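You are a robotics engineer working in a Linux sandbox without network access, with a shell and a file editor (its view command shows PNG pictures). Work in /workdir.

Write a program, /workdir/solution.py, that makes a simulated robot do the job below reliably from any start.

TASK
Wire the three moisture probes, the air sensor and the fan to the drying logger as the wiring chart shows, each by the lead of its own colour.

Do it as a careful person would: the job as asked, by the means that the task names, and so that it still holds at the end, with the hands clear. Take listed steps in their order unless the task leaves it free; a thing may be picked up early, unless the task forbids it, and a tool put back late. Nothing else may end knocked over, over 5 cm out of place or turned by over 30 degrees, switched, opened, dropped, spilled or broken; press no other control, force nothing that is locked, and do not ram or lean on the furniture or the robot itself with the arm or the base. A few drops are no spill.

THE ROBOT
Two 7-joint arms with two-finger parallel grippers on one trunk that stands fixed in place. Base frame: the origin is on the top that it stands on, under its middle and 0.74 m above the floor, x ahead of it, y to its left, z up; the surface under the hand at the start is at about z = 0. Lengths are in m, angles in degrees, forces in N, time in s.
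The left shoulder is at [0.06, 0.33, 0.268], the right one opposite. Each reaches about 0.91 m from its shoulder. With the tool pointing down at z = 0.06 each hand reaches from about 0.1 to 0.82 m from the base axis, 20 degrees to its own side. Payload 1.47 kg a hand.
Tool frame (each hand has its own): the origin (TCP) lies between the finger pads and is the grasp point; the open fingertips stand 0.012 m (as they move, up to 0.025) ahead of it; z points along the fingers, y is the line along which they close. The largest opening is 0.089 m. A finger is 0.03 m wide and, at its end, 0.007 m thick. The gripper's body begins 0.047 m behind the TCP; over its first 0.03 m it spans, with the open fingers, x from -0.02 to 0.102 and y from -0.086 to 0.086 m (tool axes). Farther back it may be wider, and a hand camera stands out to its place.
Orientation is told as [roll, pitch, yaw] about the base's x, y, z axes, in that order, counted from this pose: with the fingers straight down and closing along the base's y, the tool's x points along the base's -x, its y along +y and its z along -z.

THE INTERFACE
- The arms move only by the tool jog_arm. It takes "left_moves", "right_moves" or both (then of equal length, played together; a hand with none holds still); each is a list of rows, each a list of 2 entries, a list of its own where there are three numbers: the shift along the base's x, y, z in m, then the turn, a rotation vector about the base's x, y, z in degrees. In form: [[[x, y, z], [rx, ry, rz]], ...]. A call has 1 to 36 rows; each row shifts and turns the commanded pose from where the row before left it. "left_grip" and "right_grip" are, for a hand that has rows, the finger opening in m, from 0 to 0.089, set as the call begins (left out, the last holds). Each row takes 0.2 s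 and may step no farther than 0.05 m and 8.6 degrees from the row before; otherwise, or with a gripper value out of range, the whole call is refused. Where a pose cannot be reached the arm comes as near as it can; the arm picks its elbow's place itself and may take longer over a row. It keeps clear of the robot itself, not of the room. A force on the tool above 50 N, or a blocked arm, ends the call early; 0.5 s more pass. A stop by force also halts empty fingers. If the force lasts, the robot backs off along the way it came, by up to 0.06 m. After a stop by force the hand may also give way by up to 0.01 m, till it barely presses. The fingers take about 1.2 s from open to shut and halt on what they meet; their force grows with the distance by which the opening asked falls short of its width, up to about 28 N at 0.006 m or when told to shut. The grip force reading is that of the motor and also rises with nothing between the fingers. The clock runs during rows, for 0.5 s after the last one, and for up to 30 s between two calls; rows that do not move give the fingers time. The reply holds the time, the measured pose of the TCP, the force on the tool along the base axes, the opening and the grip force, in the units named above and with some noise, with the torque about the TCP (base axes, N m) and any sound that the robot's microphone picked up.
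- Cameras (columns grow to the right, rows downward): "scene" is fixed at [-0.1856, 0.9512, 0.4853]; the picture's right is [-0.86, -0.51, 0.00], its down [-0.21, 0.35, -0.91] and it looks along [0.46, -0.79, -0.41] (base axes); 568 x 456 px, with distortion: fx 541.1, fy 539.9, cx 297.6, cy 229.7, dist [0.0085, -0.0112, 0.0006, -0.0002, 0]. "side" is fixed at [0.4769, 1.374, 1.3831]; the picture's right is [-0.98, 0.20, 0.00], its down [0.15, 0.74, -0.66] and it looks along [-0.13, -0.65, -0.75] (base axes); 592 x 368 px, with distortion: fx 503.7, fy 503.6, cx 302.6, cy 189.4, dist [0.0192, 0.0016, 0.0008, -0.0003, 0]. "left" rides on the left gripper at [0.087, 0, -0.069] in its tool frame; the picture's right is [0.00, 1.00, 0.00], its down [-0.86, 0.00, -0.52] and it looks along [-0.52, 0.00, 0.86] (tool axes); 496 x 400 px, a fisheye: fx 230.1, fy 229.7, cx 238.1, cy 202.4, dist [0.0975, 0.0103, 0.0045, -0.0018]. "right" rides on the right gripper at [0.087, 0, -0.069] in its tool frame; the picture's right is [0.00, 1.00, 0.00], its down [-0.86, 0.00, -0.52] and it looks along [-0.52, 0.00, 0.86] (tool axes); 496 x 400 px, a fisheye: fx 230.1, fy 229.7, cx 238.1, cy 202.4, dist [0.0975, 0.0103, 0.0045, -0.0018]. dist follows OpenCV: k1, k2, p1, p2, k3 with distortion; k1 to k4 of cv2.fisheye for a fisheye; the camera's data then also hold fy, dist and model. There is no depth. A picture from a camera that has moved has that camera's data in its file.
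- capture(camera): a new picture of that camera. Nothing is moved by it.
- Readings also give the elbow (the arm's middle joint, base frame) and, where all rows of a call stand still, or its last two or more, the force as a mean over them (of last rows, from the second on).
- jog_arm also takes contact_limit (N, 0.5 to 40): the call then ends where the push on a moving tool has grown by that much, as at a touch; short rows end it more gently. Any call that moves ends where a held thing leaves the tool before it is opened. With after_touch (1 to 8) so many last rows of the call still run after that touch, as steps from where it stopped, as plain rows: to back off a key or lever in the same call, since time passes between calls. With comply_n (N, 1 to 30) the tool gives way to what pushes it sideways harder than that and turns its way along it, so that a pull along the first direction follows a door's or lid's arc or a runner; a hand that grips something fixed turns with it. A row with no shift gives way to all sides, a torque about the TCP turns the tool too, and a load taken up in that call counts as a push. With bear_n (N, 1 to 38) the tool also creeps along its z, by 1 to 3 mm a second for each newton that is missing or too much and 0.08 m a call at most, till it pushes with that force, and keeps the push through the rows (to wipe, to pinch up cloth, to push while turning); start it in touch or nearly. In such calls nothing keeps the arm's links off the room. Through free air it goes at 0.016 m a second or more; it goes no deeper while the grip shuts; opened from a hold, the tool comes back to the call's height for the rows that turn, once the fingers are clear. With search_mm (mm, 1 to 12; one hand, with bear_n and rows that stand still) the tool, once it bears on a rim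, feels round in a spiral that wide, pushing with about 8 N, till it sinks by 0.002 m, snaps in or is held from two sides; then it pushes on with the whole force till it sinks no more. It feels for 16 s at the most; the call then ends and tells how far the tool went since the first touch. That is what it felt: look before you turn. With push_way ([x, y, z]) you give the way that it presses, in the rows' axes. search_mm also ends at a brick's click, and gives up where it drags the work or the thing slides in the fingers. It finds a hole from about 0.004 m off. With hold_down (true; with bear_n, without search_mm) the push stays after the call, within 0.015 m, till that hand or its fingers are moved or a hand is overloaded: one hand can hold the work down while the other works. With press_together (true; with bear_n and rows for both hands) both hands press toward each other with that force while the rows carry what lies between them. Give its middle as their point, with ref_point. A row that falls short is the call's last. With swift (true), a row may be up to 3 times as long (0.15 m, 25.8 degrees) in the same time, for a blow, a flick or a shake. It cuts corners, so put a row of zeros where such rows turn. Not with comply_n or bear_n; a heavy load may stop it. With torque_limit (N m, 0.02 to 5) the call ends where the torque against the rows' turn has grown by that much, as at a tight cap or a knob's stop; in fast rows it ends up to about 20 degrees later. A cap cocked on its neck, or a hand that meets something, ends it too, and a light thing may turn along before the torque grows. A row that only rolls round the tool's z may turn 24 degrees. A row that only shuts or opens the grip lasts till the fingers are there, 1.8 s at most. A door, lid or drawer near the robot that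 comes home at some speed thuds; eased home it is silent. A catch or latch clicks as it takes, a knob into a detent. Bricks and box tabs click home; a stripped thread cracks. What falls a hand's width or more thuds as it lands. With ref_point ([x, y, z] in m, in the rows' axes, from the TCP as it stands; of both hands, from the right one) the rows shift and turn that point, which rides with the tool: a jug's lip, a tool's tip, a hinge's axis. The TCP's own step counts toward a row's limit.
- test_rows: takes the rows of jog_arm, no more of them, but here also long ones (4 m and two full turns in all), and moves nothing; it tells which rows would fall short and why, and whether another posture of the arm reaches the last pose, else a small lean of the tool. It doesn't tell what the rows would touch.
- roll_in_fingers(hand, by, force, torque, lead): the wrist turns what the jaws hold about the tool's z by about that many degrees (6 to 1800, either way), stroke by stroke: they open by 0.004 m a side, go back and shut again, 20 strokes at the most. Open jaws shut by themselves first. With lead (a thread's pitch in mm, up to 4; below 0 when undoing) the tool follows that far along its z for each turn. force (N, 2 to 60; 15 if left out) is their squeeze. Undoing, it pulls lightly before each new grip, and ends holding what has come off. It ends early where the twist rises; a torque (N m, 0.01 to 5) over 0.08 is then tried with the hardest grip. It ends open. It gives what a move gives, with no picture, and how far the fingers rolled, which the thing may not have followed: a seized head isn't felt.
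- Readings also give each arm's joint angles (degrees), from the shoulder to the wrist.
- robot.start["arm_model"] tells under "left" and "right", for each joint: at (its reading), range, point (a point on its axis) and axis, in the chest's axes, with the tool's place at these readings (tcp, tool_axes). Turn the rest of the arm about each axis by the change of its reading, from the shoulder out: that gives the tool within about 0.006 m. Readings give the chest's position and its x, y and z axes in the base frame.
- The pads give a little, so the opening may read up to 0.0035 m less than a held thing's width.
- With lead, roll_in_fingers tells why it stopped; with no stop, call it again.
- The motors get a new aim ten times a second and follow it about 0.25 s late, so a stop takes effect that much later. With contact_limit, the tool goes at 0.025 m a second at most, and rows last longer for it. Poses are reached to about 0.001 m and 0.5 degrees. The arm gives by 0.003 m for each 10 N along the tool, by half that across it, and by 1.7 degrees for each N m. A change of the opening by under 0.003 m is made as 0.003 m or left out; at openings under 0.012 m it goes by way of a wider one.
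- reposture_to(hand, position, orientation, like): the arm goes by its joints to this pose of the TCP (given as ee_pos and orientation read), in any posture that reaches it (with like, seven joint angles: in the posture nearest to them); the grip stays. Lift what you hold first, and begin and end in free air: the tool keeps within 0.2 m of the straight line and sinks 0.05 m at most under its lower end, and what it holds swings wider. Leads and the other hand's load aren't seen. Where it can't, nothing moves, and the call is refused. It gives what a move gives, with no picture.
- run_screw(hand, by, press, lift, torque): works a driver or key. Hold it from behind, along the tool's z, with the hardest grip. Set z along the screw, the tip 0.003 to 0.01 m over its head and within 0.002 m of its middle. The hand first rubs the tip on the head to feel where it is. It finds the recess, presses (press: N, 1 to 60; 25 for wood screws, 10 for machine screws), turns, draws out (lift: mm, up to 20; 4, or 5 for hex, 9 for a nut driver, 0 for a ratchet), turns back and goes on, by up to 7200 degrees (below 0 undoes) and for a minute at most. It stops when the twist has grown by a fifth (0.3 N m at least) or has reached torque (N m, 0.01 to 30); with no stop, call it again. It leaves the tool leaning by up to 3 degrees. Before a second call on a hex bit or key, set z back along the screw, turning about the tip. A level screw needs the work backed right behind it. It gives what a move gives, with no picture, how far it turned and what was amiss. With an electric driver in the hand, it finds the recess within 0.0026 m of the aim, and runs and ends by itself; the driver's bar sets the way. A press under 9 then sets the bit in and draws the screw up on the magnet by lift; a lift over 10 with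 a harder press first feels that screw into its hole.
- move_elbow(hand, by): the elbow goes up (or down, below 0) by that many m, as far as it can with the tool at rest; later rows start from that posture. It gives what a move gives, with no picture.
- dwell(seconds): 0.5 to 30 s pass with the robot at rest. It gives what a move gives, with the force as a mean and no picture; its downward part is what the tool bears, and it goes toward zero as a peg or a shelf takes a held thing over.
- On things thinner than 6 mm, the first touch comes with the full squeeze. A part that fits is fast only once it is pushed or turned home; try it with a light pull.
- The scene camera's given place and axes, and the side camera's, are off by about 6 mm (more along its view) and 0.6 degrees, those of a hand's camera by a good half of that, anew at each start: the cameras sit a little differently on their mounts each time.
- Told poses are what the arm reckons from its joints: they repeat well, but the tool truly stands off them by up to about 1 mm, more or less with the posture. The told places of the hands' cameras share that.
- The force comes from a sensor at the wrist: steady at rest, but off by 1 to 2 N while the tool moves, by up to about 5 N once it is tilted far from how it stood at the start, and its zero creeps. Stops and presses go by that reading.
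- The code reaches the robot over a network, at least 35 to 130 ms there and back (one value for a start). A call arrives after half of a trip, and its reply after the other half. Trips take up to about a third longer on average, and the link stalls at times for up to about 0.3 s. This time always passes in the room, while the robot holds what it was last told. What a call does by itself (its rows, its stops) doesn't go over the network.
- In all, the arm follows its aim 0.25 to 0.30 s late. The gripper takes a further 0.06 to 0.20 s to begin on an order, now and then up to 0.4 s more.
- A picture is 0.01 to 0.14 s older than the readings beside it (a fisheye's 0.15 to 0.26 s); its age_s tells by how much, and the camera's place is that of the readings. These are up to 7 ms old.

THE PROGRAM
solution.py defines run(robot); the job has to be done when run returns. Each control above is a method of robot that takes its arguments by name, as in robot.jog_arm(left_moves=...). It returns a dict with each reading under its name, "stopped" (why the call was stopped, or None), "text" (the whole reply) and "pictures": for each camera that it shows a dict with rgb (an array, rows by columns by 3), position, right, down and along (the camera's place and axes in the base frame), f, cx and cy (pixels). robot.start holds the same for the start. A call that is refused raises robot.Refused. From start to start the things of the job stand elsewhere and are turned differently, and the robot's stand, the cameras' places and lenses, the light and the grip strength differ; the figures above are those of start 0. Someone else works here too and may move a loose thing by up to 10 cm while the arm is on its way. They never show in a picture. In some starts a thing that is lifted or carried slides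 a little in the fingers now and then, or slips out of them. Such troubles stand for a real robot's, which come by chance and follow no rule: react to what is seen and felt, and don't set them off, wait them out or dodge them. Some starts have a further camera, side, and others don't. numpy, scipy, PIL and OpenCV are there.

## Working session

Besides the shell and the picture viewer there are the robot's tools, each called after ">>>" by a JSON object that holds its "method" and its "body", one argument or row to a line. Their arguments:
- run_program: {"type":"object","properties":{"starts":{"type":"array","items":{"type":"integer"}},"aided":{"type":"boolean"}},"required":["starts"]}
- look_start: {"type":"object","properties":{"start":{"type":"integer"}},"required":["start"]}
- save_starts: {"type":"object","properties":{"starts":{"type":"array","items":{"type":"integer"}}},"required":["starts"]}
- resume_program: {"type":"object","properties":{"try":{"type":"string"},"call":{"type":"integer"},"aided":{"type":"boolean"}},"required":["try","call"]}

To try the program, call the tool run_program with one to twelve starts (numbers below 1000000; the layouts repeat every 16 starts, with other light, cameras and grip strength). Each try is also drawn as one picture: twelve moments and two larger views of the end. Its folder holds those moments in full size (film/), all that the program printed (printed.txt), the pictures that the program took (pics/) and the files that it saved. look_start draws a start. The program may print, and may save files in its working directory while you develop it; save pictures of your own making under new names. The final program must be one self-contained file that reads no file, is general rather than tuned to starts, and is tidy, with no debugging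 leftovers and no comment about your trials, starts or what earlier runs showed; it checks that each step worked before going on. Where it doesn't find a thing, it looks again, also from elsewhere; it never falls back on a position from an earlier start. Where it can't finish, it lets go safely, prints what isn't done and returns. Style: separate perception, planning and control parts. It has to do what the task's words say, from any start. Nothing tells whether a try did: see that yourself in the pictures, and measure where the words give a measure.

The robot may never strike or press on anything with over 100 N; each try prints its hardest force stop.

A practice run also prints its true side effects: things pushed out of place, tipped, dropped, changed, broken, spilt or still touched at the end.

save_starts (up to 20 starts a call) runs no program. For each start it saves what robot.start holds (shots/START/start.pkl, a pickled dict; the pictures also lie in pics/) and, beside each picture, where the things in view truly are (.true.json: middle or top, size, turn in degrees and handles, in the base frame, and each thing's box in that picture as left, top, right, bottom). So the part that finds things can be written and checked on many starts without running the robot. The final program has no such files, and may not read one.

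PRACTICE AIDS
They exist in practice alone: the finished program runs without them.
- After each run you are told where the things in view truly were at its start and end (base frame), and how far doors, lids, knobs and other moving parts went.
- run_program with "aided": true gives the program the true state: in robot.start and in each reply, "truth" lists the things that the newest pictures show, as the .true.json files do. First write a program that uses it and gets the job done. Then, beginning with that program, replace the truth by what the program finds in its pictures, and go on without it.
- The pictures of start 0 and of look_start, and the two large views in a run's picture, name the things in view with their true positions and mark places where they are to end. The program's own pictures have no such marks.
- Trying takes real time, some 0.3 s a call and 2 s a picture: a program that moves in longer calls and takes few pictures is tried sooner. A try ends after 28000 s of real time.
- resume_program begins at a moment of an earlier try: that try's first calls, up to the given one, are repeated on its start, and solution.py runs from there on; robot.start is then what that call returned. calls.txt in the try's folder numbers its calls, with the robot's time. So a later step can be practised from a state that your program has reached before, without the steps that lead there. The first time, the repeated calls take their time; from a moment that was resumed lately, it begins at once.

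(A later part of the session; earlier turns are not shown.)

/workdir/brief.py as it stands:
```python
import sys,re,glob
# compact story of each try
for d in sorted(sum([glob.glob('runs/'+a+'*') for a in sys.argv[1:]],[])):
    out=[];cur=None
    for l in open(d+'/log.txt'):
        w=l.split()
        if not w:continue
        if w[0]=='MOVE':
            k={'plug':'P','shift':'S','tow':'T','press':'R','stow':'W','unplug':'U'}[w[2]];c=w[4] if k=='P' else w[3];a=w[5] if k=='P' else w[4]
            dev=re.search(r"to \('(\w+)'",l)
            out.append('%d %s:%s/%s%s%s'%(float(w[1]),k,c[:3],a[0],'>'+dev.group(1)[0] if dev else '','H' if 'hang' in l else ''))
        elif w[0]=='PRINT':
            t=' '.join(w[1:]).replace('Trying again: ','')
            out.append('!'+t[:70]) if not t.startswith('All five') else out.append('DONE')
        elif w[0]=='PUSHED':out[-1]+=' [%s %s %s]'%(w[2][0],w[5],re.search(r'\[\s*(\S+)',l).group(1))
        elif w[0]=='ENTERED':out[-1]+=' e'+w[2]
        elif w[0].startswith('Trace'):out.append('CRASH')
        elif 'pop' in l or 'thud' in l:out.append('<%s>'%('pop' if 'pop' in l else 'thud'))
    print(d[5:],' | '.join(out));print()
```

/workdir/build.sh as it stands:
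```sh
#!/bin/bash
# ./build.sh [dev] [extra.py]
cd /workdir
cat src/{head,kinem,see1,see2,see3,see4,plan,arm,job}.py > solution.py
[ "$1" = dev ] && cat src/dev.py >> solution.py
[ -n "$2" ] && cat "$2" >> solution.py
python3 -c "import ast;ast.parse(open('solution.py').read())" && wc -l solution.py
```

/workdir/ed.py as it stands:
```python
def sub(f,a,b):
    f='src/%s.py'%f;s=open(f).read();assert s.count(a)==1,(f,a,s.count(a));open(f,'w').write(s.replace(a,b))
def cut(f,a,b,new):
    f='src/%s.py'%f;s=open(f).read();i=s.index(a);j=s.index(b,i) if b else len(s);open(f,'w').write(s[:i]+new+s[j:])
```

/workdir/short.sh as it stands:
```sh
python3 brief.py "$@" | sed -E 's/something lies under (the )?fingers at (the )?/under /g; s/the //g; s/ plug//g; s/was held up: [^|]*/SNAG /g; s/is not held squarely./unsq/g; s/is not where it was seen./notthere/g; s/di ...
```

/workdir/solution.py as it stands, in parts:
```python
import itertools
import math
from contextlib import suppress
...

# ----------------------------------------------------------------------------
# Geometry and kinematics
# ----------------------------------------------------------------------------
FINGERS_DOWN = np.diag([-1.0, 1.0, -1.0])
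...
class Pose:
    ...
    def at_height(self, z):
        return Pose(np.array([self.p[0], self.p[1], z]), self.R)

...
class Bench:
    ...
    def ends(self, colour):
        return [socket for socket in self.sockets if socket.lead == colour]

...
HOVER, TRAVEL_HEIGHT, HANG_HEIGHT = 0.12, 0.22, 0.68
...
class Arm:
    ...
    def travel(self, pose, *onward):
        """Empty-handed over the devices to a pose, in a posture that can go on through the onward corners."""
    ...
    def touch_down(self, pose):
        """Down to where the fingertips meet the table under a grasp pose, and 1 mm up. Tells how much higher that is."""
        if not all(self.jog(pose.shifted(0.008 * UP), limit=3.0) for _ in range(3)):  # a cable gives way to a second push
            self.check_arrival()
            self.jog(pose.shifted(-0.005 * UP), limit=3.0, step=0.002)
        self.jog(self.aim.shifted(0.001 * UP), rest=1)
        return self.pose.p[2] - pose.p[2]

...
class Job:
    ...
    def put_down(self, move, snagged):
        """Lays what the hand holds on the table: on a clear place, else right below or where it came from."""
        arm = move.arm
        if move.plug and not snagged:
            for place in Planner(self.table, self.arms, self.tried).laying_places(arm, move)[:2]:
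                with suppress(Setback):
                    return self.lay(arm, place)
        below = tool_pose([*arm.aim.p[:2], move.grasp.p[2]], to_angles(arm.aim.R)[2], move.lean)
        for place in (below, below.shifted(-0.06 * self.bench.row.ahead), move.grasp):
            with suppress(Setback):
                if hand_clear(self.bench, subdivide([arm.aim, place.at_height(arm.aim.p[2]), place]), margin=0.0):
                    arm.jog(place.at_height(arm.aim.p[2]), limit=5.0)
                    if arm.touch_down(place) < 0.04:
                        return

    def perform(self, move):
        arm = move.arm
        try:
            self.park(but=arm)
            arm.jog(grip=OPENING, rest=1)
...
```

```bash
cd /workdir && cut -c1-260 runs/018_start37/log.txt
```

```text
POSE [ 0.2666 -0.2188  0.28  ] [ 0.1099 -0.0479  0.1849] 0.0144
    jog r 1689.5 [0.2702, -0.2193, 0.3311] [-0.1, -11.7, -0.1] F [0.3, 0.3, -0.8] w 0.0144 [-97, -105, 16, 135, 49, 143, 120]   
    rep r 1692.3 [0.2704, -0.6992, 0.33] [-0.1, 0.0, -0.1] F [0.6, 0.2, -0.2] w 0.0144 [-53, -11, -6, 112, -1, 79, 121]   
    rep r 1693.6 [0.2348, -0.6998, 0.2196] [-0.1, 0.0, -0.1] F [0.8, 0.2, -0.8] w 0.0144 [-55, -11, -9, 130, -2, 61, 117]   
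    jog r 1695.2 [0.2352, -0.6992, 0.1206] [-0.1, 0.0, -0.1] F [0.55, -0.36, -0.82] w 0.0144 [-54, -2, -10, 139, -1, 43, 116]   
    jog r 1699.3 [0.2347, -0.7, 0.0337] [-0.1, 0.0, -0.1] F [0.5, 0.0, -0.4] w 0.0144 [-54, 10, -10, 142, 4, 28, 113] {'contact_limit': 3.0}  
    jog r 1701.3 [0.2352, -0.7001, 0.0266] [-0.1, 0.0, -0.1] F [0.5, 0.1, 0.4] w 0.0144 [-54, 12, -10, 142, 4, 27, 112] {'contact_limit': 3.0} stopped in row 7 (right hand): the force on the tool changed by as much as was asked; the commanded pose now l 
    jog r 1702.3 [0.2353, -0.7001, 0.0275] [-0.1, 0.0, -0.1] F [0.7, -0.1, -0.4] w 0.0144 [-54, 12, -10, 142, 4, 27, 112]   
DOWN 0.0015000000000000013
    jog r 1703.4 [0.2353, -0.7001, 0.0275] [-0.1, 0.0, -0.1] F [0.8, -0.1, -0.3] w 0.0144 [-54, 12, -10, 142, 4, 27, 112]   
    jog r 1705.2 [0.2353, -0.7001, 0.0275] [-0.1, 0.0, -0.1] F [0.56, -0.07, -0.08] w 0.0256 [-54, 12, -10, 142, 4, 27, 112] {'right_grip': 0.026}  
    jog r 1706.5 [0.2349, -0.6992, 0.1206] [-0.2, 0.0, -0.1] F [0.5, 0.2, -0.3] w 0.0256 [-52, -2, -12, 139, -1, 43, 116]   
    jog r 1708.1 [0.2352, -0.6995, 0.2198] [-0.2, 0.0, -0.2] F [0.42, 0.14, 0.13] w 0.0888 [-52, -11, -12, 130, -3, 61, 118] {'right_grip': 0.089}  
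POSE [ 0.2352 -0.6995  0.2198] [ 0.0469 -0.331   0.5651] 0.0888
```

```bash
cd /workdir && python3 - <<'E'
from ed import *
sub('job','''                    if arm.touch_down(place) < 0.04:
                        return
''','''                    if arm.touch_down(place) < 0.04:
                        return
        if not snagged and all(end.state == "empty" for end in self.bench.ends(move.colour)):
            with suppress(Setback):  # the arm is cornered, and a lead that is free at both ends can ride through a change of posture
                arm.travel(move.grasp.at_height(HOVER), move.grasp)
                arm.touch_down(move.grasp)
''')
sub('head','import itertools\n','''"""Wires the moisture probes, the air sensor and the fan to the drying logger.

The hand cameras find the sockets, read the wiring chart and map the leads. Then, move by move, the
program looks over the table, picks the cheapest next move (plug an end in, or first make a lead
easier to take), carries it out by feel, and looks again until every plug is seen to be home.
"""
import itertools
''')
sub('kinem','''# ----------------------------------------------------------------------------
# Geometry and kinematics''','''
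# ----------------------------------------------------------------------------
# Geometry and kinematics''') if False else None
E
./build.sh dev && head -22 solution.py && python3 -m pyflakes solution.py 2>&1 | head
```

```text
1657 solution.py
"""Wires the moisture probes, the air sensor and the fan to the drying logger.

The hand cameras find the sockets, read the wiring chart and map the leads. Then, move by move, the
program looks over the table, picks the cheapest next move (plug an end in, or first make a lead
easier to take), carries it out by feel, and looks again until every plug is seen to be home.
"""
import itertools
import math
from contextlib import suppress
from dataclasses import dataclass, replace

import cv2
import numpy as np
from scipy import ndimage
from scipy.optimize import least_squares
from scipy.spatial.transform import Rotation

# ----------------------------------------------------------------------------
# Geometry and kinematics
# ----------------------------------------------------------------------------
FINGERS_DOWN = np.diag([-1.0, 1.0, -1.0])
UP = np.array([0.0, 0.0, 1.0])
python3.13: No module named pyflakes
```

>>> {"method": "run_program", "body": {
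  "starts": [35,40,42,43,44,45,46,47]
}}

```text
start 35: the program ran to its end; ended at 2245 s after 1096 calls; force stops 0; side effects: none; picture: runs/019_start35/film.png
truly, at the start (base frame, m): blue lead middle [0.21, 0.203, 0.003]; blue plug middle [0.284, 0.295, 0.007], turned -71.0 degrees; blue plug middle [0.326, 0.176, 0.007], turned -71.0 degrees; white lead middle [0.251, 0.058, 0.003]; white plug middle [0.349, 0.124, 0.007], turned -88.0 degrees; white plug middle [0.353, -0.002, 0.007], turned -88.0 degrees; red lead middle [0.189, -0.093, 0.003]; red plug middle [0.294, -0.039, 0.007], turned -95.0 degrees; red plug middle [0.283, -0.165, 0.007], turned -95.0 degrees; black lead middle [0.244, -0.211, 0.004]; black plug middle [0.352, -0.12, 0.007], turned -120.0 degrees; black plug middle [0.28, -0.3, 0.007], turned -161.0 degrees; yellow lead middle [0.165, -0.469, 0.003]; yellow plug middle [0.265, -0.406, 0.007], turned -90.0 degrees; yellow plug middle [0.265, -0.532, 0.007], turned -90.0 degrees; wiring chart middle [0.619, -0.296, 0.169], turned -99.0 degrees
truly, at the end (base frame, m): blue lead middle [0.288, 0.086, 0.02]; blue plug middle [0.395, -0.012, 0.045], turned 90.0 degrees; blue plug middle [0.395, 0.185, 0.045], turned -90.0 degrees; white lead middle [0.291, -0.209, 0.032]; white plug middle [0.395, -0.3, 0.045], turned -90.0 degrees; white plug middle [0.395, -0.144, 0.045], turned -90.0 degrees; red lead middle [0.302, 0.08, 0.032]; red plug middle [0.395, 0.28, 0.045], turned -90.0 degrees; red plug middle [0.395, -0.056, 0.045], turned 90.0 degrees; black lead middle [0.323, -0.301, 0.023]; black plug middle [0.385, -0.42, 0.045], turned 90.0 degrees; black plug middle [0.385, -0.188, 0.045],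 turned -90.0 degrees; yellow lead middle [0.28, 0.021, 0.028]; yellow plug middle [0.395, 0.09, 0.045], turned -90.0 degrees; yellow plug middle [0.395, -0.1, 0.045], turned 90.0 degrees

start 40: the program ran to its end; ended at 1968 s after 964 calls; force stops 0; side effects: none; picture: runs/019_start40/film.png
truly, at the start (base frame, m): blue lead middle [0.244, 0.402, 0.003]; blue plug middle [0.348, 0.457, 0.007], turned -94.0 degrees; blue plug middle [0.339, 0.331, 0.007], turned -94.0 degrees; white lead middle [0.216, 0.168, 0.003]; white plug middle [0.301, 0.25, 0.007], turned -78.0 degrees; white plug middle [0.327, 0.127, 0.007], turned -78.0 degrees; red lead middle [0.236, 0.008, 0.003]; red plug middle [0.331, 0.078, 0.007], turned -86.0 degrees; red plug middle [0.341, -0.048, 0.007], turned -86.0 degrees; black lead middle [0.167, -0.124, 0.003]; black plug middle [0.239, -0.042, 0.007], turned -76.0 degrees; black plug middle [0.269, -0.164, 0.007], turned -76.0 degrees; yellow lead middle [0.224, -0.363, 0.003]; yellow plug middle [0.336, -0.322, 0.007], turned -102.0 degrees; yellow plug middle [0.309, -0.446, 0.007], turned -102.0 degrees; wiring chart middle [0.625, -0.117, 0.169], turned -86.0 degrees
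truly, at the end (base frame, m): blue lead middle [0.297, 0.153, 0.033]; blue plug middle [0.395, 0.285, 0.045], turned -90.0 degrees; blue plug middle [0.395, 0.088, 0.045], turned 90.0 degrees; white lead middle [0.29, -0.142, 0.038]; white plug middle [0.395, -0.2, 0.045], turned -90.0 degrees; white plug middle [0.395, -0.044, 0.045], turned -90.0 degrees; red lead middle [0.293, 0.221, 0.02]; red plug middle [0.395, 0.044, 0.045], turned -90.0 degrees; red plug middle [0.395, 0.38, 0.045], turned 90.0 degrees; black lead middle [0.289, -0.205, 0.021]; black plug middle [0.385, -0.32, 0.045], turned 90.0 degrees; black plug middle [0.385, -0.088, 0.045], turned -90.0 degrees; yellow lead middle [0.285, 0.092, 0.022]; yellow plug middle [0.395, 0.0, 0.045], turned 90.0 degrees; yellow plug middle [0.395, 0.19, 0.045], turned -90.0 degrees

start 42: the program ran to its end; ended at 2045 s after 1026 calls; force stops 0; side effects: none; picture: runs/019_start42/film.png
truly, at the start (base frame, m): blue lead middle [0.168, 0.565, 0.003]; blue plug middle [0.279, 0.605, 0.007], turned -102.0 degrees; blue plug middle [0.252, 0.482, 0.007], turned -102.0 degrees; white lead middle [0.22, 0.257, 0.005]; white plug middle [0.305, 0.343, 0.007], turned -76.0 degrees; white plug middle [0.329, 0.219, 0.007], turned -78.0 degrees; red lead middle [0.239, 0.246, 0.003]; red plug middle [0.35, 0.298, 0.007], turned -94.0 degrees; red plug middle [0.324, 0.17, 0.007], turned -97.0 degrees; black lead middle [0.135, 0.078, 0.003]; black plug middle [0.212, 0.156, 0.007], turned -79.0 degrees; black plug middle [0.235, 0.032, 0.007], turned -79.0 degrees; yellow lead middle [0.232, -0.174, 0.003]; yellow plug middle [0.311, -0.085, 0.007], turned -74.0 degrees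; yellow plug middle [0.346, -0.207, 0.007], turned -74.0 degrees; wiring chart middle [0.631, 0.055, 0.169], turned -97.0 degrees
truly, at the end (base frame, m): blue lead middle [0.307, 0.354, 0.019]; blue plug middle [0.395, 0.485, 0.045], turned -90.0 degrees; blue plug middle [0.395, 0.288, 0.045], turned 90.0 degrees; white lead middle [0.271, 0.054, 0.055]; white plug middle [0.395, 0.0, 0.045], turned 90.0 degrees; white plug middle [0.395, 0.156, 0.045], turned -90.0 degrees; red lead middle [0.292, 0.389, 0.031]; red plug middle [0.395, 0.244, 0.045], turned -90.0 degrees; red plug middle [0.395, 0.58, 0.045], turned 90.0 degrees; black lead middle [0.29, -0.005, 0.021]; black plug middle [0.385, -0.12, 0.045], turned 90.0 degrees; black plug middle [0.385, 0.112, 0.045], turned -90.0 degrees; yellow lead middle [0.298, 0.328, 0.03]; yellow plug middle [0.395, 0.39, 0.045], turned 90.0 degrees; yellow plug middle [0.395, 0.2, 0.045], turned -90.0 degrees

start 43: the program ran to its end; ended at 2558 s after 1219 calls; force stops 0; side effects: none; picture: runs/019_start43/film.png
truly, at the start (base frame, m): blue lead middle [0.238, 0.228, 0.003]; blue plug middle [0.356, 0.235, 0.007], turned -119.0 degrees; blue plug middle [0.295, 0.125, 0.007], turned -119.0 degrees; white lead middle [0.166, -0.005, 0.003]; white plug middle [0.275, 0.042, 0.007], turned -99.0 degrees; white plug middle [0.256, -0.082, 0.007], turned -99.0 degrees; red lead middle [0.22, -0.191, 0.003]; red plug middle [0.319, -0.126, 0.007], turned -89.0 degrees; red plug middle [0.321, -0.252, 0.007], turned -89.0 degrees; black lead middle [0.229, -0.388, 0.003]; black plug middle [0.312, -0.316, 0.007], turned -84.0 degrees; black plug middle [0.325, -0.442, 0.007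], turned -84.0 degrees; yellow lead middle [0.126, -0.501, 0.003]; yellow plug middle [0.241, -0.477, 0.007], turned -110.0 degrees; yellow plug middle [0.203, -0.589, 0.007], turned -107.0 degrees; wiring chart middle [0.624, -0.368, 0.169], turned -100.0 degrees
truly, at the end (base frame, m): blue lead middle [0.29, -0.058, 0.048]; blue plug middle [0.395, -0.112, 0.045], turned 90.0 degrees; blue plug middle [0.395, 0.085, 0.045], turned -90.0 degrees; white lead middle [0.294, -0.313, 0.025]; white plug middle [0.395, -0.4, 0.045], turned -90.0 degrees; white plug middle [0.395, -0.244, 0.045], turned -90.0 degrees; red lead middle [0.282, -0.007, 0.047]; red plug middle [0.395, -0.156, 0.045], turned 90.0 degrees; red plug middle [0.395, 0.18, 0.045], turned -90.0 degrees; black lead middle [0.278, -0.377, 0.035]; black plug middle [0.385, -0.288, 0.045], turned 90.0 degrees; black plug middle [0.384, -0.52, 0.045], turned -91.0 degrees; yellow lead middle [0.273, -0.062, 0.047]; yellow plug middle [0.395, -0.2, 0.045], turned -90.0 degrees; yellow plug middle [0.395, -0.01, 0.045], turned 90.0 degrees

start 44: the program ran to its end; ended at 3273 s after 1646 calls; force stops 0; side effects: none; picture: runs/019_start44/film.png
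truly, at the start (base frame, m): blue lead middle [0.216, 0.307, 0.003]; blue plug middle [0.291, 0.398, 0.007], turned -72.0 degrees; blue plug middle [0.331, 0.279, 0.007], turned -71.0 degrees; white lead middle [0.255, 0.108, 0.004]; white plug middle [0.371, 0.143, 0.007], turned -101.0 degrees; white plug middle [0.347, 0.019, 0.007], turned -101.0 degrees; red lead middle [0.218, 0.018, 0.003]; red plug middle [0.318, 0.083, 0.007], turned -89.0 degrees; red plug middle [0.32, -0.043, 0.007], turned -89.0 degrees; black lead middle [0.258, -0.161, 0.003]; black plug middle [0.345, -0.094, 0.007], turned -88.0 degrees; black plug middle [0.35, -0.22, 0.007], turned -88.0 degrees; yellow lead middle [0.266, -0.406, 0.003]; yellow plug middle [0.318, -0.3, 0.007], turned -58.0 degrees; yellow plug middle [0.385, -0.407, 0.007], turned -58.0 degrees; wiring chart middle [0.649, -0.172, 0.169], turned -89.0 degrees
truly, at the end (base frame, m): blue lead middle [0.321, 0.173, 0.032]; blue plug middle [0.395, 0.088, 0.045], turned -90.0 degrees; blue plug middle [0.395, 0.285, 0.045], turned -90.0 degrees; white lead middle [0.29, -0.12, 0.035]; white plug middle [0.395, -0.2, 0.045], turned -90.0 degrees; white plug middle [0.395, -0.044, 0.045], turned -90.0 degrees; red lead middle [0.294, 0.222, 0.018]; red plug middle [0.395, 0.044, 0.045], turned -90.0 degrees; red plug middle [0.395, 0.38, 0.045], turned 90.0 degrees; black lead middle [0.295, -0.204, 0.015]; black plug middle [0.385, -0.088, 0.045], turned -90.0 degrees; black plug middle [0.385, -0.32, 0.045], turned -90.0 degrees; yellow lead middle [0.306, 0.137, 0.031]; yellow plug middle [0.395, 0.19, 0.045], turned -90.0 degrees; yellow plug middle [0.395, 0.0, 0.045], turned -90.0 degrees

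start 45: the program ran to its end; ended at 2360 s after 1220 calls; force stops 0; side effects: none; picture: runs/019_start45/film.png
truly, at the start (base frame, m): blue lead middle [0.121, 0.486, 0.003]; blue plug middle [0.178, 0.59, 0.007], turned -61.0 degrees; blue plug middle [0.239, 0.479, 0.007], turned -61.0 degrees; white lead middle [0.239, 0.371, 0.003]; white plug middle [0.345, 0.423, 0.007], turned -96.0 degrees; white plug middle [0.333, 0.298, 0.007], turned -96.0 degrees; red lead middle [0.238, 0.195, 0.003]; red plug middle [0.338, 0.26, 0.007], turned -89.0 degrees; red plug middle [0.34, 0.134, 0.007], turned -89.0 degrees; black lead middle [0.157, 0.066, 0.003]; black plug middle [0.219, 0.156, 0.007], turned -69.0 degrees; black plug middle [0.263, 0.039, 0.007], turned -69.0 degrees; yellow lead middle [0.229, -0.182, 0.003]; yellow plug middle [0.303, -0.09, 0.007], turned -71.0 degrees; yellow plug middle [0.344, -0.209, 0.007], turned -71.0 degrees; wiring chart middle [0.649, 0.106, 0.169], turned -83.0 degrees
truly, at the end (base frame, m): blue lead middle [0.303, 0.359, 0.023]; blue plug middle [0.395, 0.485, 0.045], turned -90.0 degrees; blue plug middle [0.395, 0.288, 0.045], turned 90.0 degrees; white lead middle [0.287, 0.083, 0.022]; white plug middle [0.395, 0.0, 0.045], turned 90.0 degrees; white plug middle [0.395, 0.156, 0.045], turned -90.0 degrees; red lead middle [0.296, 0.396, 0.015]; red plug middle [0.395, 0.58, 0.045], turned -90.0 degrees; red plug middle [0.395, 0.244, 0.045], turned -90.0 degrees; black lead middle [0.293, -0.01, 0.021]; black plug middle [0.385, -0.12, 0.045], turned 90.0 degrees; black plug middle [0.385, 0.112, 0.045], turned -90.0 degrees; yellow lead middle [0.298, 0.326, 0.03]; yellow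 plug middle [0.395, 0.39, 0.045], turned 90.0 degrees; yellow plug middle [0.395, 0.2, 0.045], turned -90.0 degrees

start 46: the program ran to its end; ended at 2044 s after 1044 calls; force stops 0; side effects: none; picture: runs/019_start46/film.png
truly, at the start (base frame, m): blue lead middle [0.123, 0.03, 0.003]; blue plug middle [0.214, 0.106, 0.007], turned -83.0 degrees; blue plug middle [0.231, -0.019, 0.007], turned -83.0 degrees; white lead middle [0.189, -0.147, 0.003]; white plug middle [0.283, -0.074, 0.007], turned -84.0 degrees; white plug middle [0.296, -0.2, 0.007], turned -84.0 degrees; red lead middle [0.217, -0.305, 0.003]; red plug middle [0.314, -0.236, 0.007], turned -87.0 degrees; red plug middle [0.321, -0.362, 0.007], turned -87.0 degrees; black lead middle [0.15, -0.486, 0.003]; black plug middle [0.21, -0.394, 0.007], turned -68.0 degrees; black plug middle [0.258, -0.51, 0.007], turned -68.0 degrees; yellow lead middle [0.277, -0.75, 0.003]; yellow plug middle [0.343, -0.652, 0.007], turned -66.0 degrees; yellow plug middle [0.394, -0.767, 0.007], turned -66.0 degrees
truly, at the end (base frame, m): blue lead middle [0.294, -0.113, 0.014]; blue plug middle [0.395, -0.015, 0.045], turned -90.0 degrees; blue plug middle [0.395, -0.212, 0.045], turned -90.0 degrees; white lead middle [0.289, -0.413, 0.022]; white plug middle [0.395, -0.5, 0.045], turned 90.0 degrees; white plug middle [0.395, -0.344, 0.045], turned -90.0 degrees; red lead middle [0.292, -0.089, 0.02]; red plug middle [0.395, 0.08, 0.045], turned -90.0 degrees; red plug middle [0.395, -0.256, 0.045], turned -90.0 degrees; black lead middle [0.29, -0.509, 0.021]; black plug middle [0.385, -0.62, 0.045], turned 90.0 degrees; black plug middle [0.385, -0.388, 0.045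], turned -90.0 degrees; yellow lead middle [0.288, -0.189, 0.027]; yellow plug middle [0.395, -0.3, 0.045], turned -90.0 degrees; yellow plug middle [0.395, -0.11, 0.045], turned -90.0 degrees

start 47: the program ran to its end; ended at 2437 s after 1297 calls; force stops 0; side effects: none; picture: runs/019_start47/film.png
truly, at the start (base frame, m): blue lead middle [0.239, 0.385, 0.003]; blue plug middle [0.351, 0.423, 0.007], turned -104.0 degrees; blue plug middle [0.321, 0.3, 0.007], turned -104.0 degrees; white lead middle [0.2, 0.193, 0.003]; white plug middle [0.3, 0.257, 0.007], turned -90.0 degrees; white plug middle [0.301, 0.131, 0.007], turned -90.0 degrees; red lead middle [0.22, 0.035, 0.003]; red plug middle [0.332, 0.074, 0.007], turned -103.0 degrees; red plug middle [0.303, -0.049, 0.007], turned -103.0 degrees; black lead middle [0.261, -0.082, 0.003]; black plug middle [0.32, 0.02, 0.007], turned -68.0 degrees; black plug middle [0.366, -0.097, 0.007], turned -68.0 degrees; yellow lead middle [0.244, -0.391, 0.003]; yellow plug middle [0.346, -0.33, 0.007], turned -91.0 degrees; yellow plug middle [0.343, -0.456, 0.007], turned -91.0 degrees; wiring chart middle [0.627, -0.08, 0.169], turned -87.0 degrees
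truly, at the end (base frame, m): blue lead middle [0.279, 0.18, 0.026]; blue plug middle [0.395, 0.088, 0.045], turned 90.0 degrees; blue plug middle [0.394, 0.285, 0.045], turned -90.0 degrees; white lead middle [0.294, -0.138, 0.025]; white plug middle [0.395, -0.2, 0.045], turned -90.0 degrees; white plug middle [0.395, -0.044, 0.045], turned -90.0 degrees; red lead middle [0.298, 0.226, 0.023]; red plug middle [0.395, 0.044, 0.045], turned -90.0 degrees; red plug middle [0.395, 0.38, 0.045], turned 90.0 degrees; black lead middle [0.293, -0.21, 0.015]; black plug middle [0.385, -0.088, 0.045], turned -90.0 degrees; black plug middle [0.385, -0.32, 0.045], turned -91.0 degrees; yellow lead middle [0.281, 0.093, 0.023]; yellow plug middle [0.395, 0.0, 0.045], turned 90.0 degrees; yellow plug middle [0.395, 0.19, 0.045], turned -90.0 degrees
```

```bash
cd /workdir && rm -rf src_019 && cp -r src src_019 && bash short.sh 019
```

```text
019_start35 210 W:red/lH|365 P:bla/r>lH!black notthere|427 P:bla/r>lH ok|616 P:bla/r>b ok|758 P:whi/r>lH ok|955 P:whi/r>w ok|1134 P:blu/l>bH ok|1313 P:blu/r>l ok|1435 P:red/l>rH ok|1623 P:red/l>l ok|1790 S:yel/r!A view is left out: REFUSED|1906 P:yel/r>lH ok|2117 P:yel/l>y ok|DONE

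019_start40 214 P:bla/r>lH ok|398 P:bla/r>b ok|548 P:whi/l>lH ok|732 P:whi/r>w ok|888 P:red/l>lH ok|1078 P:red/l>r ok|1231 P:blu/l>bH ok|1465 P:blu/l>l ok|1616 P:yel/r>yH ok|1832 P:yel/r>l ok|DONE

019_start42 !A view is left out: REFUSED|177 W:red/lH|339 P:bla/l>lH ok|501 P:bla/r>b ok|607 P:whi/l>lH ok|793 P:whi/l>w ok|923 P:blu/l>bH ok|1144 P:blu/l>l ok|1320 P:red/l>rH ok|1499 P:red/l>l ok|1663 P:yel/r>lH ok|1862 P:yel/l>y ok|DONE

019_start43 !A view is left out: REFUSED|197 W:red/lH|357 P:bla/r>lH!right arm fell short.|541 P:whi/r>lH ok|751 P:whi/r>w ok|942 P:blu/l>bH ok|1130 P:blu/r>l ok|1265 P:red/l>rH ok|1465 P:red/r>l ok|1605 P:yel/r>yH!yellow unsq|1721 P:bla/r>bH e4.3 [F 8.3 -25.5] [F -9.4 -5.2]|1926 R:bla/r>b [T -15.2 -21.6]|2015 P:bla/r>l ok|2191 P:yel/r>lH ok|2400 P:yel/l>y ok|DONE

019_start44 217 W:blu/lH|379 P:bla/r>lH ok|584 P:bla/r>b ok|735 P:whi/l>lH ok|920 P:whi/r>w ok|1082 P:red/l>lH ok|1267 P:red/l>r ok|1427 P:blu/l>bH!left arm fell short.|1587 P:yel/r>lH ok|1785 P:yel/l>y!yellow NOSOCK|2116 P:yel/l>y!yellow NOSOCK|2429 P:yel/r>y ok|2563 P:blu/l>bH!under blue.|2628 S:blu/l!under blue.|2707 P:blu/l>lH!blue unsq|2823 P:blu/r>lH okR|3073 P:blu/r>b ok|DONE

019_start45 167 W:red/lH|325 P:bla/l>lH ok|499 P:bla/r>b ok|607 P:whi/l>lH ok|817 P:whi/r>w ok|938 P:blu/l>bH ok|1133 P:blu/l>l ok|1324 P:red/l>rH!red NOSOCK|1651 P:red/l>lH ok|1855 P:red/l>r ok|1978 P:yel/r>lH ok|2166 P:yel/l>y ok|DONE

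019_start46 190 W:whi/lH|325 P:blu/r>lH ok|510 P:blu/r>b ok|633 P:red/r>lH ok|844 P:red/l>r ok|965 P:yel/r>lH ok|1156 P:yel/r>y ok|1321 P:bla/r>lH ok|1500 P:bla/r>b ok|1615 S:whi/l|1694 P:whi/r>lH ok|1893 P:whi/r>w ok|DONE

019_start47 210 W:blu/lH|341 P:bla/r>lH ok|519 P:bla/r>b e4.0 [F 8.5 -24.6] [F -17.6 -37.5]|705 R:bla/r>b [T -15.3 -25.8]|815 P:whi/l>lH ok|1006 P:whi/r>w ok|1167 P:red/l>lH ok|1380 P:red/l>r ok|1543 P:blu/l>bH ok|1837 P:blu/l>l ok|1976 P:yel/r>yH e12.1 [F 12.2 -24.6] [F 13.0 -24.8] [F 13.2 -25.] [F 33.0 -14.3] [T 4.7 -16.2]|2303 P:yel/l>l ok|DONE
```

View /workdir/runs/019_start44/film.png

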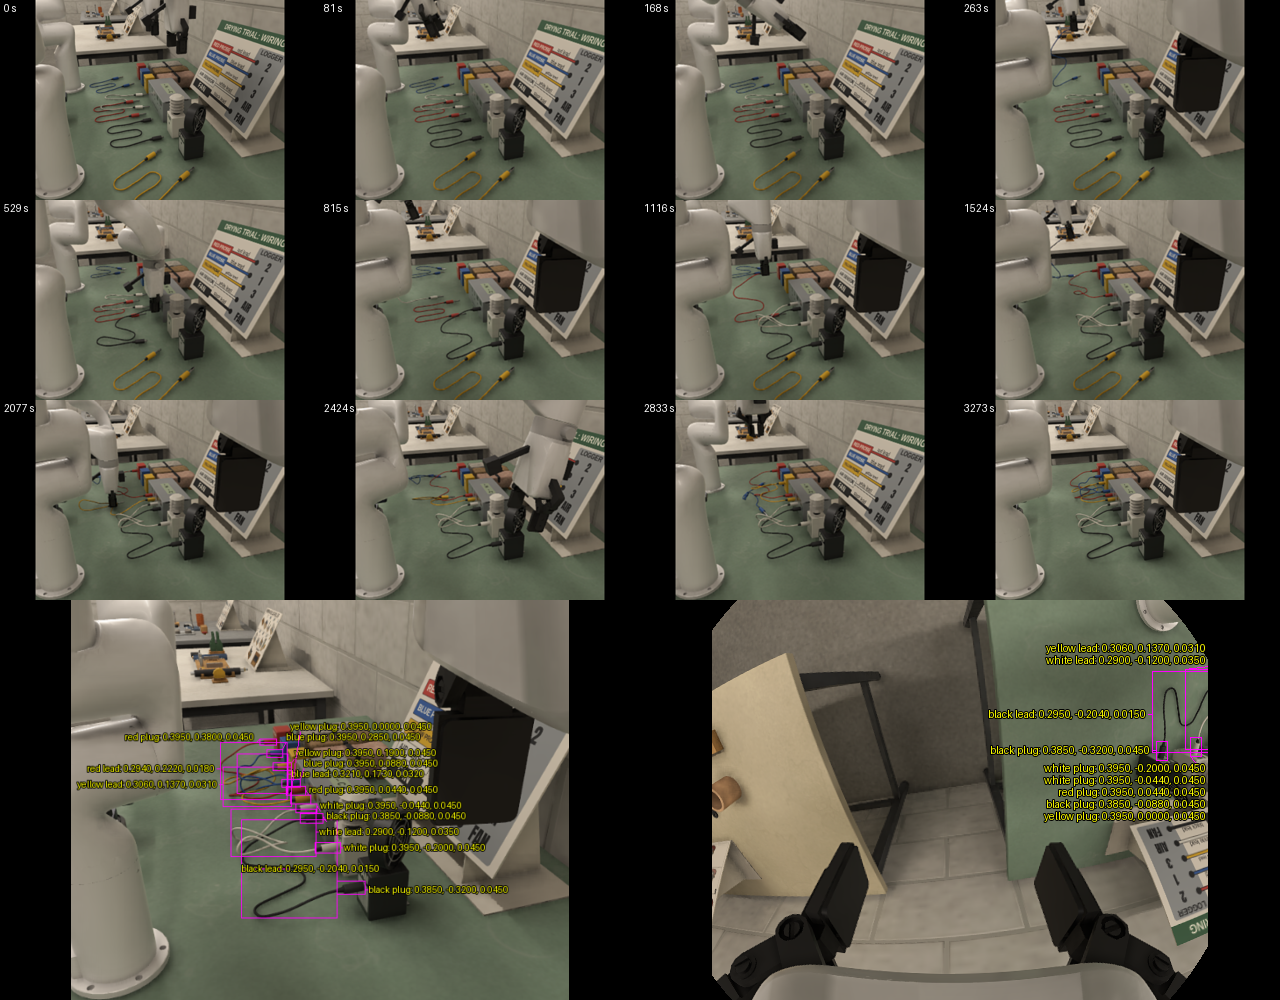

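```bash
cd /workdir && awk '/MOVE 1785/{f=1} f{print} /did not find/{if(f)exit}' runs/019_start44/log.txt | cut -c1-150 | awk 'NR<62'; grep SOCKETS runs/019_start44/log.txt | cut -c1-700
```

```text
MOVE 1785.5 plug in yellow left lean 0.0 at [ 0.2551 -0.162   0.026 ] to ('yellow', array([0.3999, 0.191 , 0.045 ]))  [0.3309 0.191  0.0638]
    jog l 1789.1 [0.38, 0.2509, 0.2398] [0.0, 15.0, -0.1] F [0.59, -1.87, -0.46] w 0.026 [-69, -45, 63, 126, 34, 94, 158] {'left_grip': 0.026}  
    jog l 1791.0 [0.27, 0.2512, 0.3298] [-0.1, 14.7, -0.1] F [1.0, -2.7, -0.1] w 0.026 [-53, -57, 39, 128, 26, 114, 155]   
    rep l 1797.1 [0.2697, 0.0, 0.3302] [0.1, 0.1, 7.9] F [0.6, -1.7, -0.3] w 0.026 [60, -17, -2, 118, -1, 80, -114]   
    rep l 1799.3 [0.2551, -0.1621, 0.2204] [-0.1, 0.0, 8.0] F [0.8, -2.1, -0.1] w 0.026 [64, 12, 5, 104, -1, 64, -103]   
    jog l 1801.8 [0.2548, -0.1623, 0.1197] [-0.1, 0.0, 8.0] F [0.86, -1.95, -0.32] w 0.026 [63, 18, 6, 112, -2, 50, -102]   
LOOK 78 left 1801.8 [ 0.2548 -0.1623  0.1197]
CLOSE yellow [ 0.261  -0.1575  0.0073] 12.0 0.67 2
    jog l 1803.6 [0.2575, -0.1581, 0.1209] [-0.1, 0.0, 11.7] F [0.85, -2.06, 0.02] w 0.026 [63, 18, 5, 113, -2, 49, -99]   
    jog l 1807.7 [0.2575, -0.1587, 0.0339] [-0.1, 0.0, 12.2] F [1.3, -2.1, 0.5] w 0.026 [65, 27, 3, 115, -2, 38, -98] {'contact_limit': 3.0}  
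    jog l 1809.5 [0.2584, -0.1587, 0.0296] [-0.1, 0.0, 12.2] F [1.1, -2.0, 1.9] w 0.026 [65, 28, 4, 115, -3, 37, -98] {'contact_limit': 3.0} stopped i
    jog l 1810.6 [0.2578, -0.1587, 0.0305] [-0.1, 0.0, 12.2] F [1.2, -2.1, 1.0] w 0.026 [65, 28, 4, 115, -3, 37, -98]   
    jog l 1812.9 [0.2572, -0.1586, 0.0307] [-0.1, 0.0, 12.2] F [1.28, -2.61, 0.71] w 0.0145 [65, 28, 4, 115, -3, 37, -98] {'left_grip': 0.0}  
TAKEN 4.5 0.0145
    jog l 1818.7 [0.2567, -0.1593, 0.1532] [-0.1, -0.1, 10.7] F [0.8, -2.1, -0.6] w 0.014 [63, 15, 6, 110, -2, 54, -100] {'contact_limit': 5.0}  
    jog l 1824.9 [0.2694, -0.0913, 0.2195] [0.1, -0.1, 6.4] F [0.8, -2.3, -0.5] w 0.014 [58, 1, 6, 118, 0, 62, -110] {'contact_limit': 5.0}  
    jog l 1831.5 [0.2998, 0.0507, 0.2194] [0.0, -0.1, 2.9] F [0.8, -2.0, -0.5] w 0.014 [54, -19, -5, 138, -2, 61, -126] {'contact_limit': 5.0}  
    jog l 1837.9 [0.3298, 0.1913, 0.2193] [0.2, 0.1, -0.3] F [0.6, -2.3, -0.4] w 0.014 [46, -34, -16, 148, -10, 66, -144] {'contact_limit': 5.0}  
    jog l 1843.7 [0.3306, 0.1918, 0.0913] [0.2, 0.1, -0.2] F [0.5, -2.2, -0.1] w 0.014 [46, -19, -21, 160, -11, 38, -145] {'contact_limit': 5.0}  
    jog l 1845.5 [0.33, 0.1916, 0.0635] [0.2, 0.1, -0.3] F [0.6, -2.3, 0.0] w 0.014 [47, -14, -22, 162, -10, 31, -146] {'contact_limit': 5.0}  
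    jog l 1847.0 [0.3308, 0.1915, 0.0688] [0.1, 0.0, 0.3] F [0.35, -2.01, 0.02] w 0.014 [47, -15, -21, 162, -10, 32, -145]   
    jog l 1849.1 [0.3457, 0.1908, 0.0681] [0.1, 0.0, 0.3] F [0.65, -2.47, -0.09] w 0.014 [47, -12, -22, 159, -9, 32, -147] {'contact_limit': 4.0}  
    jog l 1851.5 [0.3516, 0.1911, 0.0677] [0.1, 0.0, 0.3] F [0.0, -2.2, -0.4] w 0.014 [47, -11, -23, 158, -8, 32, -148] {'contact_limit': 4.0} stopped
    jog l 1852.8 [0.3516, 0.1911, 0.0677] [0.1, 0.0, 0.3] F [0.22, -2.29, -0.34] w 0.014 [47, -11, -23, 158, -8, 32, -148]   
    jog l 1854.2 [0.3516, 0.1915, 0.0672] [0.1, 0.0, -0.2] F [-3.41, -1.8, 0.06] w 0.014 [47, -11, -23, 158, -8, 32, -149]   
    jog l 1855.7 [0.3516, 0.1916, 0.0672] [0.2, 0.1, -0.4] F [-8.37, -2.29, 2.04] w 0.014 [47, -10, -23, 158, -8, 32, -149]   
    jog l 1857.2 [0.3516, 0.1915, 0.0672] [0.2, 0.0, -0.1] F [-8.48, -3.31, 1.5] w 0.014 [47, -10, -23, 158, -8, 32, -149]   
    jog l 1858.7 [0.3516, 0.1915, 0.0674] [0.2, 0.2, -0.1] F [-7.12, -3.29, -0.5] w 0.014 [47, -10, -23, 158, -8, 32, -149]   
    jog l 1860.1 [0.3516, 0.1914, 0.0672] [-0.3, 0.1, 0.2] F [-10.85, -2.52, 1.65] w 0.014 [47, -11, -23, 158, -7, 32, -149]   
    jog l 1861.6 [0.3515, 0.1914, 0.0669] [0.2, -0.3, -0.1] F [-11.38, -2.29, 1.24] w 0.014 [47, -11, -23, 158, -8, 32, -148]   
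    jog l 1863.1 [0.3515, 0.1914, 0.067] [0.3, -0.1, -0.1] F [-12.61, -2.48, 0.81] w 0.014 [47, -10, -23, 158, -8, 32, -148]   
    jog l 1864.5 [0.3516, 0.1913, 0.0671] [-0.1, 0.0, 0.2] F [-14.76, -2.38, 1.77] w 0.014 [47, -11, -23, 158, -8, 32, -149]   
POKED yellow False (15.0, 0.012) 0.7 [-15.4   0.1   1.9]
    jog l 1865.4 [0.3462, 0.1908, 0.0682] [-0.1, -0.2, 0.2] F [0.7, -2.3, 0.0] w 0.014 [47, -12, -22, 159, -8, 32, -148]   
    jog l 1866.9 [0.3463, 0.1907, 0.0711] [-0.2, -0.1, -0.3] F [0.56, -2.04, -0.02] w 0.014 [47, -12, -22, 159, -9, 32, -148] {'contact_limit': 4.0}  
    jog l 1869.3 [0.3514, 0.1913, 0.0711] [-0.2, -0.1, -0.3] F [0.1, -2.5, -0.6] w 0.014 [47, -11, -23, 158, -8, 32, -149] {'contact_limit': 4.0} stop
    jog l 1870.6 [0.3514, 0.1912, 0.0712] [-0.2, -0.1, -0.3] F [0.24, -2.39, -0.43] w 0.014 [47, -11, -23, 158, -8, 32, -149]   
    jog l 1872.1 [0.3515, 0.1907, 0.0702] [-0.1, 0.1, 0.2] F [-3.9, -2.27, 0.84] w 0.014 [47, -11, -23, 158, -8, 32, -149]   
    jog l 1873.5 [0.3515, 0.1909, 0.07] [0.1, 0.2, -0.1] F [-8.52, -2.56, 2.1] w 0.014 [47, -11, -23, 158, -8, 33, -149]   
    jog l 1875.0 [0.3516, 0.1909, 0.07] [0.1, 0.2, -0.1] F [-8.51, -2.51, 2.07] w 0.014 [47, -11, -23, 158, -8, 33, -149]   
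    jog l 1876.5 [0.3514, 0.1907, 0.0697] [0.1, -0.2, 0.1] F [-6.09, -1.58, -1.06] w 0.014 [47, -11, -23, 158, -8, 32, -148]   
    jog l 1878.0 [0.3515, 0.1909, 0.0697] [0.1, -0.2, -0.1] F [-11.89, -2.3, 2.24] w 0.014 [47, -11, -23, 158, -8, 32, -148]   
    jog l 1879.4 [0.3513, 0.1909, 0.0697] [0.1, -0.2, -0.1] F [-11.97, -2.27, 2.2] w 0.014 [47, -11, -23, 158, -8, 32, -148]   
    jog l 1880.9 [0.3513, 0.1908, 0.0697] [0.1, -0.2, 0.0] F [-10.15, -3.39, -0.75] w 0.014 [47, -11, -23, 158, -8, 32, -148]   
    jog l 1882.4 [0.3513, 0.1905, 0.0697] [0.2, -0.2, 0.3] F [-9.69, -1.26, -0.24] w 0.014 [47, -11, -22, 158, -8, 32, -148]   
    jog l 1883.8 [0.3513, 0.1907, 0.0697] [0.2, -0.2, 0.1] F [-12.8, -2.15, 1.15] w 0.014 [47, -11, -22, 158, -8, 32, -148]   
    jog l 1885.3 [0.3513, 0.1907, 0.0697] [0.2, -0.2, 0.1] F [-15.2, -1.86, 2.42] w 0.014 [47, -11, -22, 158, -8, 32, -148]   
POKED yellow False (15.0, 0.012) 0.4 [-15.8   0.2   2.4]
    jog l 1886.2 [0.3463, 0.19, 0.0698] [0.2, -0.3, 0.1] F [0.3, -2.7, 0.0] w 0.014 [47, -12, -22, 159, -9, 32, -147]   
    jog l 1887.6 [0.346, 0.1901, 0.0665] [0.2, -0.2, 0.1] F [0.45, -2.05, 0.12] w 0.014 [47, -11, -22, 159, -9, 32, -147] {'contact_limit': 4.0}  
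    jog l 1890.0 [0.3514, 0.1905, 0.0661] [0.2, -0.2, 0.1] F [0.3, -2.1, 0.1] w 0.014 [47, -10, -22, 158, -8, 31, -148] {'contact_limit': 4.0} stopped
    jog l 1891.3 [0.3514, 0.1904, 0.0662] [0.2, -0.2, 0.1] F [0.3, -2.09, 0.05] w 0.014 [47, -10, -22, 158, -8, 31, -148]   
    jog l 1892.8 [0.3515, 0.1907, 0.0659] [-0.1, 0.3, -0.1] F [-3.45, -2.65, 0.56] w 0.014 [47, -10, -23, 158, -7, 32, -150]   
    jog l 1894.2 [0.3517, 0.191, 0.065] [0.0, 0.4, -0.1] F [-7.99, -2.54, 2.37] w 0.014 [47, -10, -23, 158, -7, 32, -150]   
    jog l 1895.7 [0.3517, 0.1908, 0.0651] [0.0, 0.6, 0.1] F [-6.11, -1.32, -0.13] w 0.014 [47, -10, -23, 158, -7, 32, -150]   
    jog l 1897.2 [0.3516, 0.1909, 0.0648] [0.5, 0.2, 0.0] F [-10.81, -2.51, 1.28] w 0.014 [47, -10, -22, 158, -8, 32, -149]   
    jog l 1898.7 [0.3516, 0.1913, 0.0646] [0.0, 0.1, -0.4] F [-14.26, -3.46, 3.06] w 0.014 [47, -10, -23, 158, -7, 31, -150]   
    jog l 1900.1 [0.3516, 0.1907, 0.0646] [0.0, 0.0, 0.3] F [-12.09, -3.31, -0.02] w 0.014 [47, -10, -23, 158, -7, 31, -149]   
    jog l 1901.6 [0.3516, 0.1908, 0.0645] [0.1, 0.0, 0.2] F [-14.4, -1.82, 1.61] w 0.014 [47, -10, -23, 158, -8, 31, -149]   
    jog l 1903.1 [0.3516, 0.1908, 0.0645] [0.1, 0.0, 0.2] F [-14.34, -1.81, 1.57] w 0.014 [47, -10, -23, 158, -8, 31, -149]   
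    jog l 1904.6 [0.3517, 0.1908, 0.0647] [0.2, 0.2, 0.1] F [-15.24, -2.07, 0.68] w 0.014 [47, -10, -23, 158, -7, 32, -149]   
SOCKETS [('red', [400.0, 381.0, 45.0]), ('blu', [400.0, 286.0, 44.9]), ('yel', [399.9, 191.0, 45.0]), ('log', [399.9, 89.0, 45.1]), ('log', [399.9, 45.0, 45.1]), ('log', [400.0, 1.0, 45.0]), ('log', [400.0, -42.9, 45.0]), ('log', [400.0, -86.8, 45.0]), ('whi', [400.1, -198.6, 44.9]), ('bla', [400.1, -318.6, 44.9])] {'left': [1.7, 1.49, 4.35, -0.56, -0.23, -0.4], 'right': [0.53, 1.45, 4.16, 0.17, 0.25, -0.33]}
```

```bash
cd /workdir && for s in 44 45; do grep -E "MOVE|TAKEN|CLOSE|POKED|ENTERED|PRINT" runs/019_start$s/log.txt | cut -c1-150 | awk '/MOVE (1785|2116|2429|1324)/{f=1} /MOVE (2563|1651)/{f=0} f'; done
```

```text
MOVE 1785.5 plug in yellow left lean 0.0 at [ 0.2551 -0.162   0.026 ] to ('yellow', array([0.3999, 0.191 , 0.045 ]))  [0.3309 0.191  0.0638]
CLOSE yellow [ 0.261  -0.1575  0.0073] 12.0 0.67 2
TAKEN 4.5 0.0145
POKED yellow False (15.0, 0.012) 0.7 [-15.4   0.1   1.9]
POKED yellow False (15.0, 0.012) 0.4 [-15.8   0.2   2.4]
POKED yellow False (15.0, 0.012) 0.8 [-15.7  -0.    0.6]
POKED yellow False (15.0, 0.012) 0.7 [-16.2   0.2   1.3]
POKED yellow False (15.0, 0.012) 0.7 [-15.6   0.2   1. ]
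POKED yellow False (15.0, 0.012) 0.9 [-16.5  -0.2   1.4]
POKED yellow False (15.0, 0.012) 0.8 [-15.1   0.3   0.3]
POKED yellow False (15.0, 0.012) 1.0 [-15.6  -0.    0.2]
POKED yellow False (15.0, 0.012) 1.0 [-15.4   0.2   1.7]
POKED yellow False (15.0, 0.012) 0.9 [-15.3   0.4   1.8]
PRINT Trying again: the yellow plug did not find its socket.
MOVE 2116.8 plug in yellow left lean 0.0 at [0.2307 0.0519 0.026 ] to ('yellow', array([0.3999, 0.191 , 0.045 ]))  [0.3309 0.191  0.0638]
CLOSE yellow [0.2405 0.0475 0.0073] -22.0 0.94 1
TAKEN 4.0 0.014
POKED yellow False (15.0, 0.012) 3.8 [-16.   -0.3   1.4]
POKED yellow False (15.0, 0.012) 3.8 [-16.8   0.2   2.8]
POKED yellow False (15.0, 0.012) 3.8 [-15.4  -2.1   1.2]
POKED yellow False (15.0, 0.012) 3.8 [-15.6   0.4   1.4]
POKED yellow False (15.0, 0.012) 3.8 [-16.7   1.2   2.8]
POKED yellow False (15.0, 0.012) 3.9 [-15.3   0.4   0.9]
POKED yellow False (15.0, 0.012) 4.1 [-15.3  -0.4   0.5]
POKED yellow False (15.0, 0.012) 4.0 [-15.6  -1.3   1.9]
POKED yellow False (15.0, 0.012) 4.2 [-15.2   0.1   2.1]
POKED yellow False (15.0, 0.012) 4.0 [-15.4   0.6   2.3]
PRINT Trying again: the yellow plug did not find its socket.
MOVE 2429.5 plug in yellow right lean 0.0 at [0.2915 0.1386 0.026 ] to ('yellow', array([0.3999, 0.191 , 0.045 ]))  [0.3309 0.191  0.0638]
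CLOSE yellow [0.2975 0.1375 0.0073] -8.0 1.01 1
TAKEN 4.0 0.0145
POKED yellow False (15.0, 0.012) 12.9 [-1.   0.6 -0.2]
ENTERED yellow 12.9
MOVE 1324.9 plug in red left lean 0.0 at [0.3058 0.6658 0.026 ] to ('red', array([0.3992, 0.58  , 0.0449])) hang [0.3191 0.72   0.68  ]
CLOSE red [0.3116 0.6645 0.0073] -18.0 0.99 0
TAKEN 0.1 0.0139
POKED red False (15.0, 0.012) -0.1 [-15.8   0.3   1. ]
POKED red False (15.0, 0.012) -0.1 [-15.3   0.6   1.2]
POKED red False (15.0, 0.012) 0.0 [-15.8  -1.4   3.2]
POKED red False (15.0, 0.012) 0.0 [-16.    0.4   1.4]
POKED red False (15.0, 0.012) 0.0 [-15.5   0.3   2.5]
POKED red False (15.0, 0.012) 0.0 [-15.6  -0.2   1.2]
POKED red False (15.0, 0.012) 0.0 [-15.2   0.6   0.4]
POKED red False (15.0, 0.012) 0.2 [-15.7  -0.5   1.4]
POKED red False (15.0, 0.012) 7.1 [-16.5  -0.7   2.3]
POKED red False (15.0, 0.012) 0.0 [-15.    0.8   2.4]
PRINT Trying again: the red plug did not find its socket.
```

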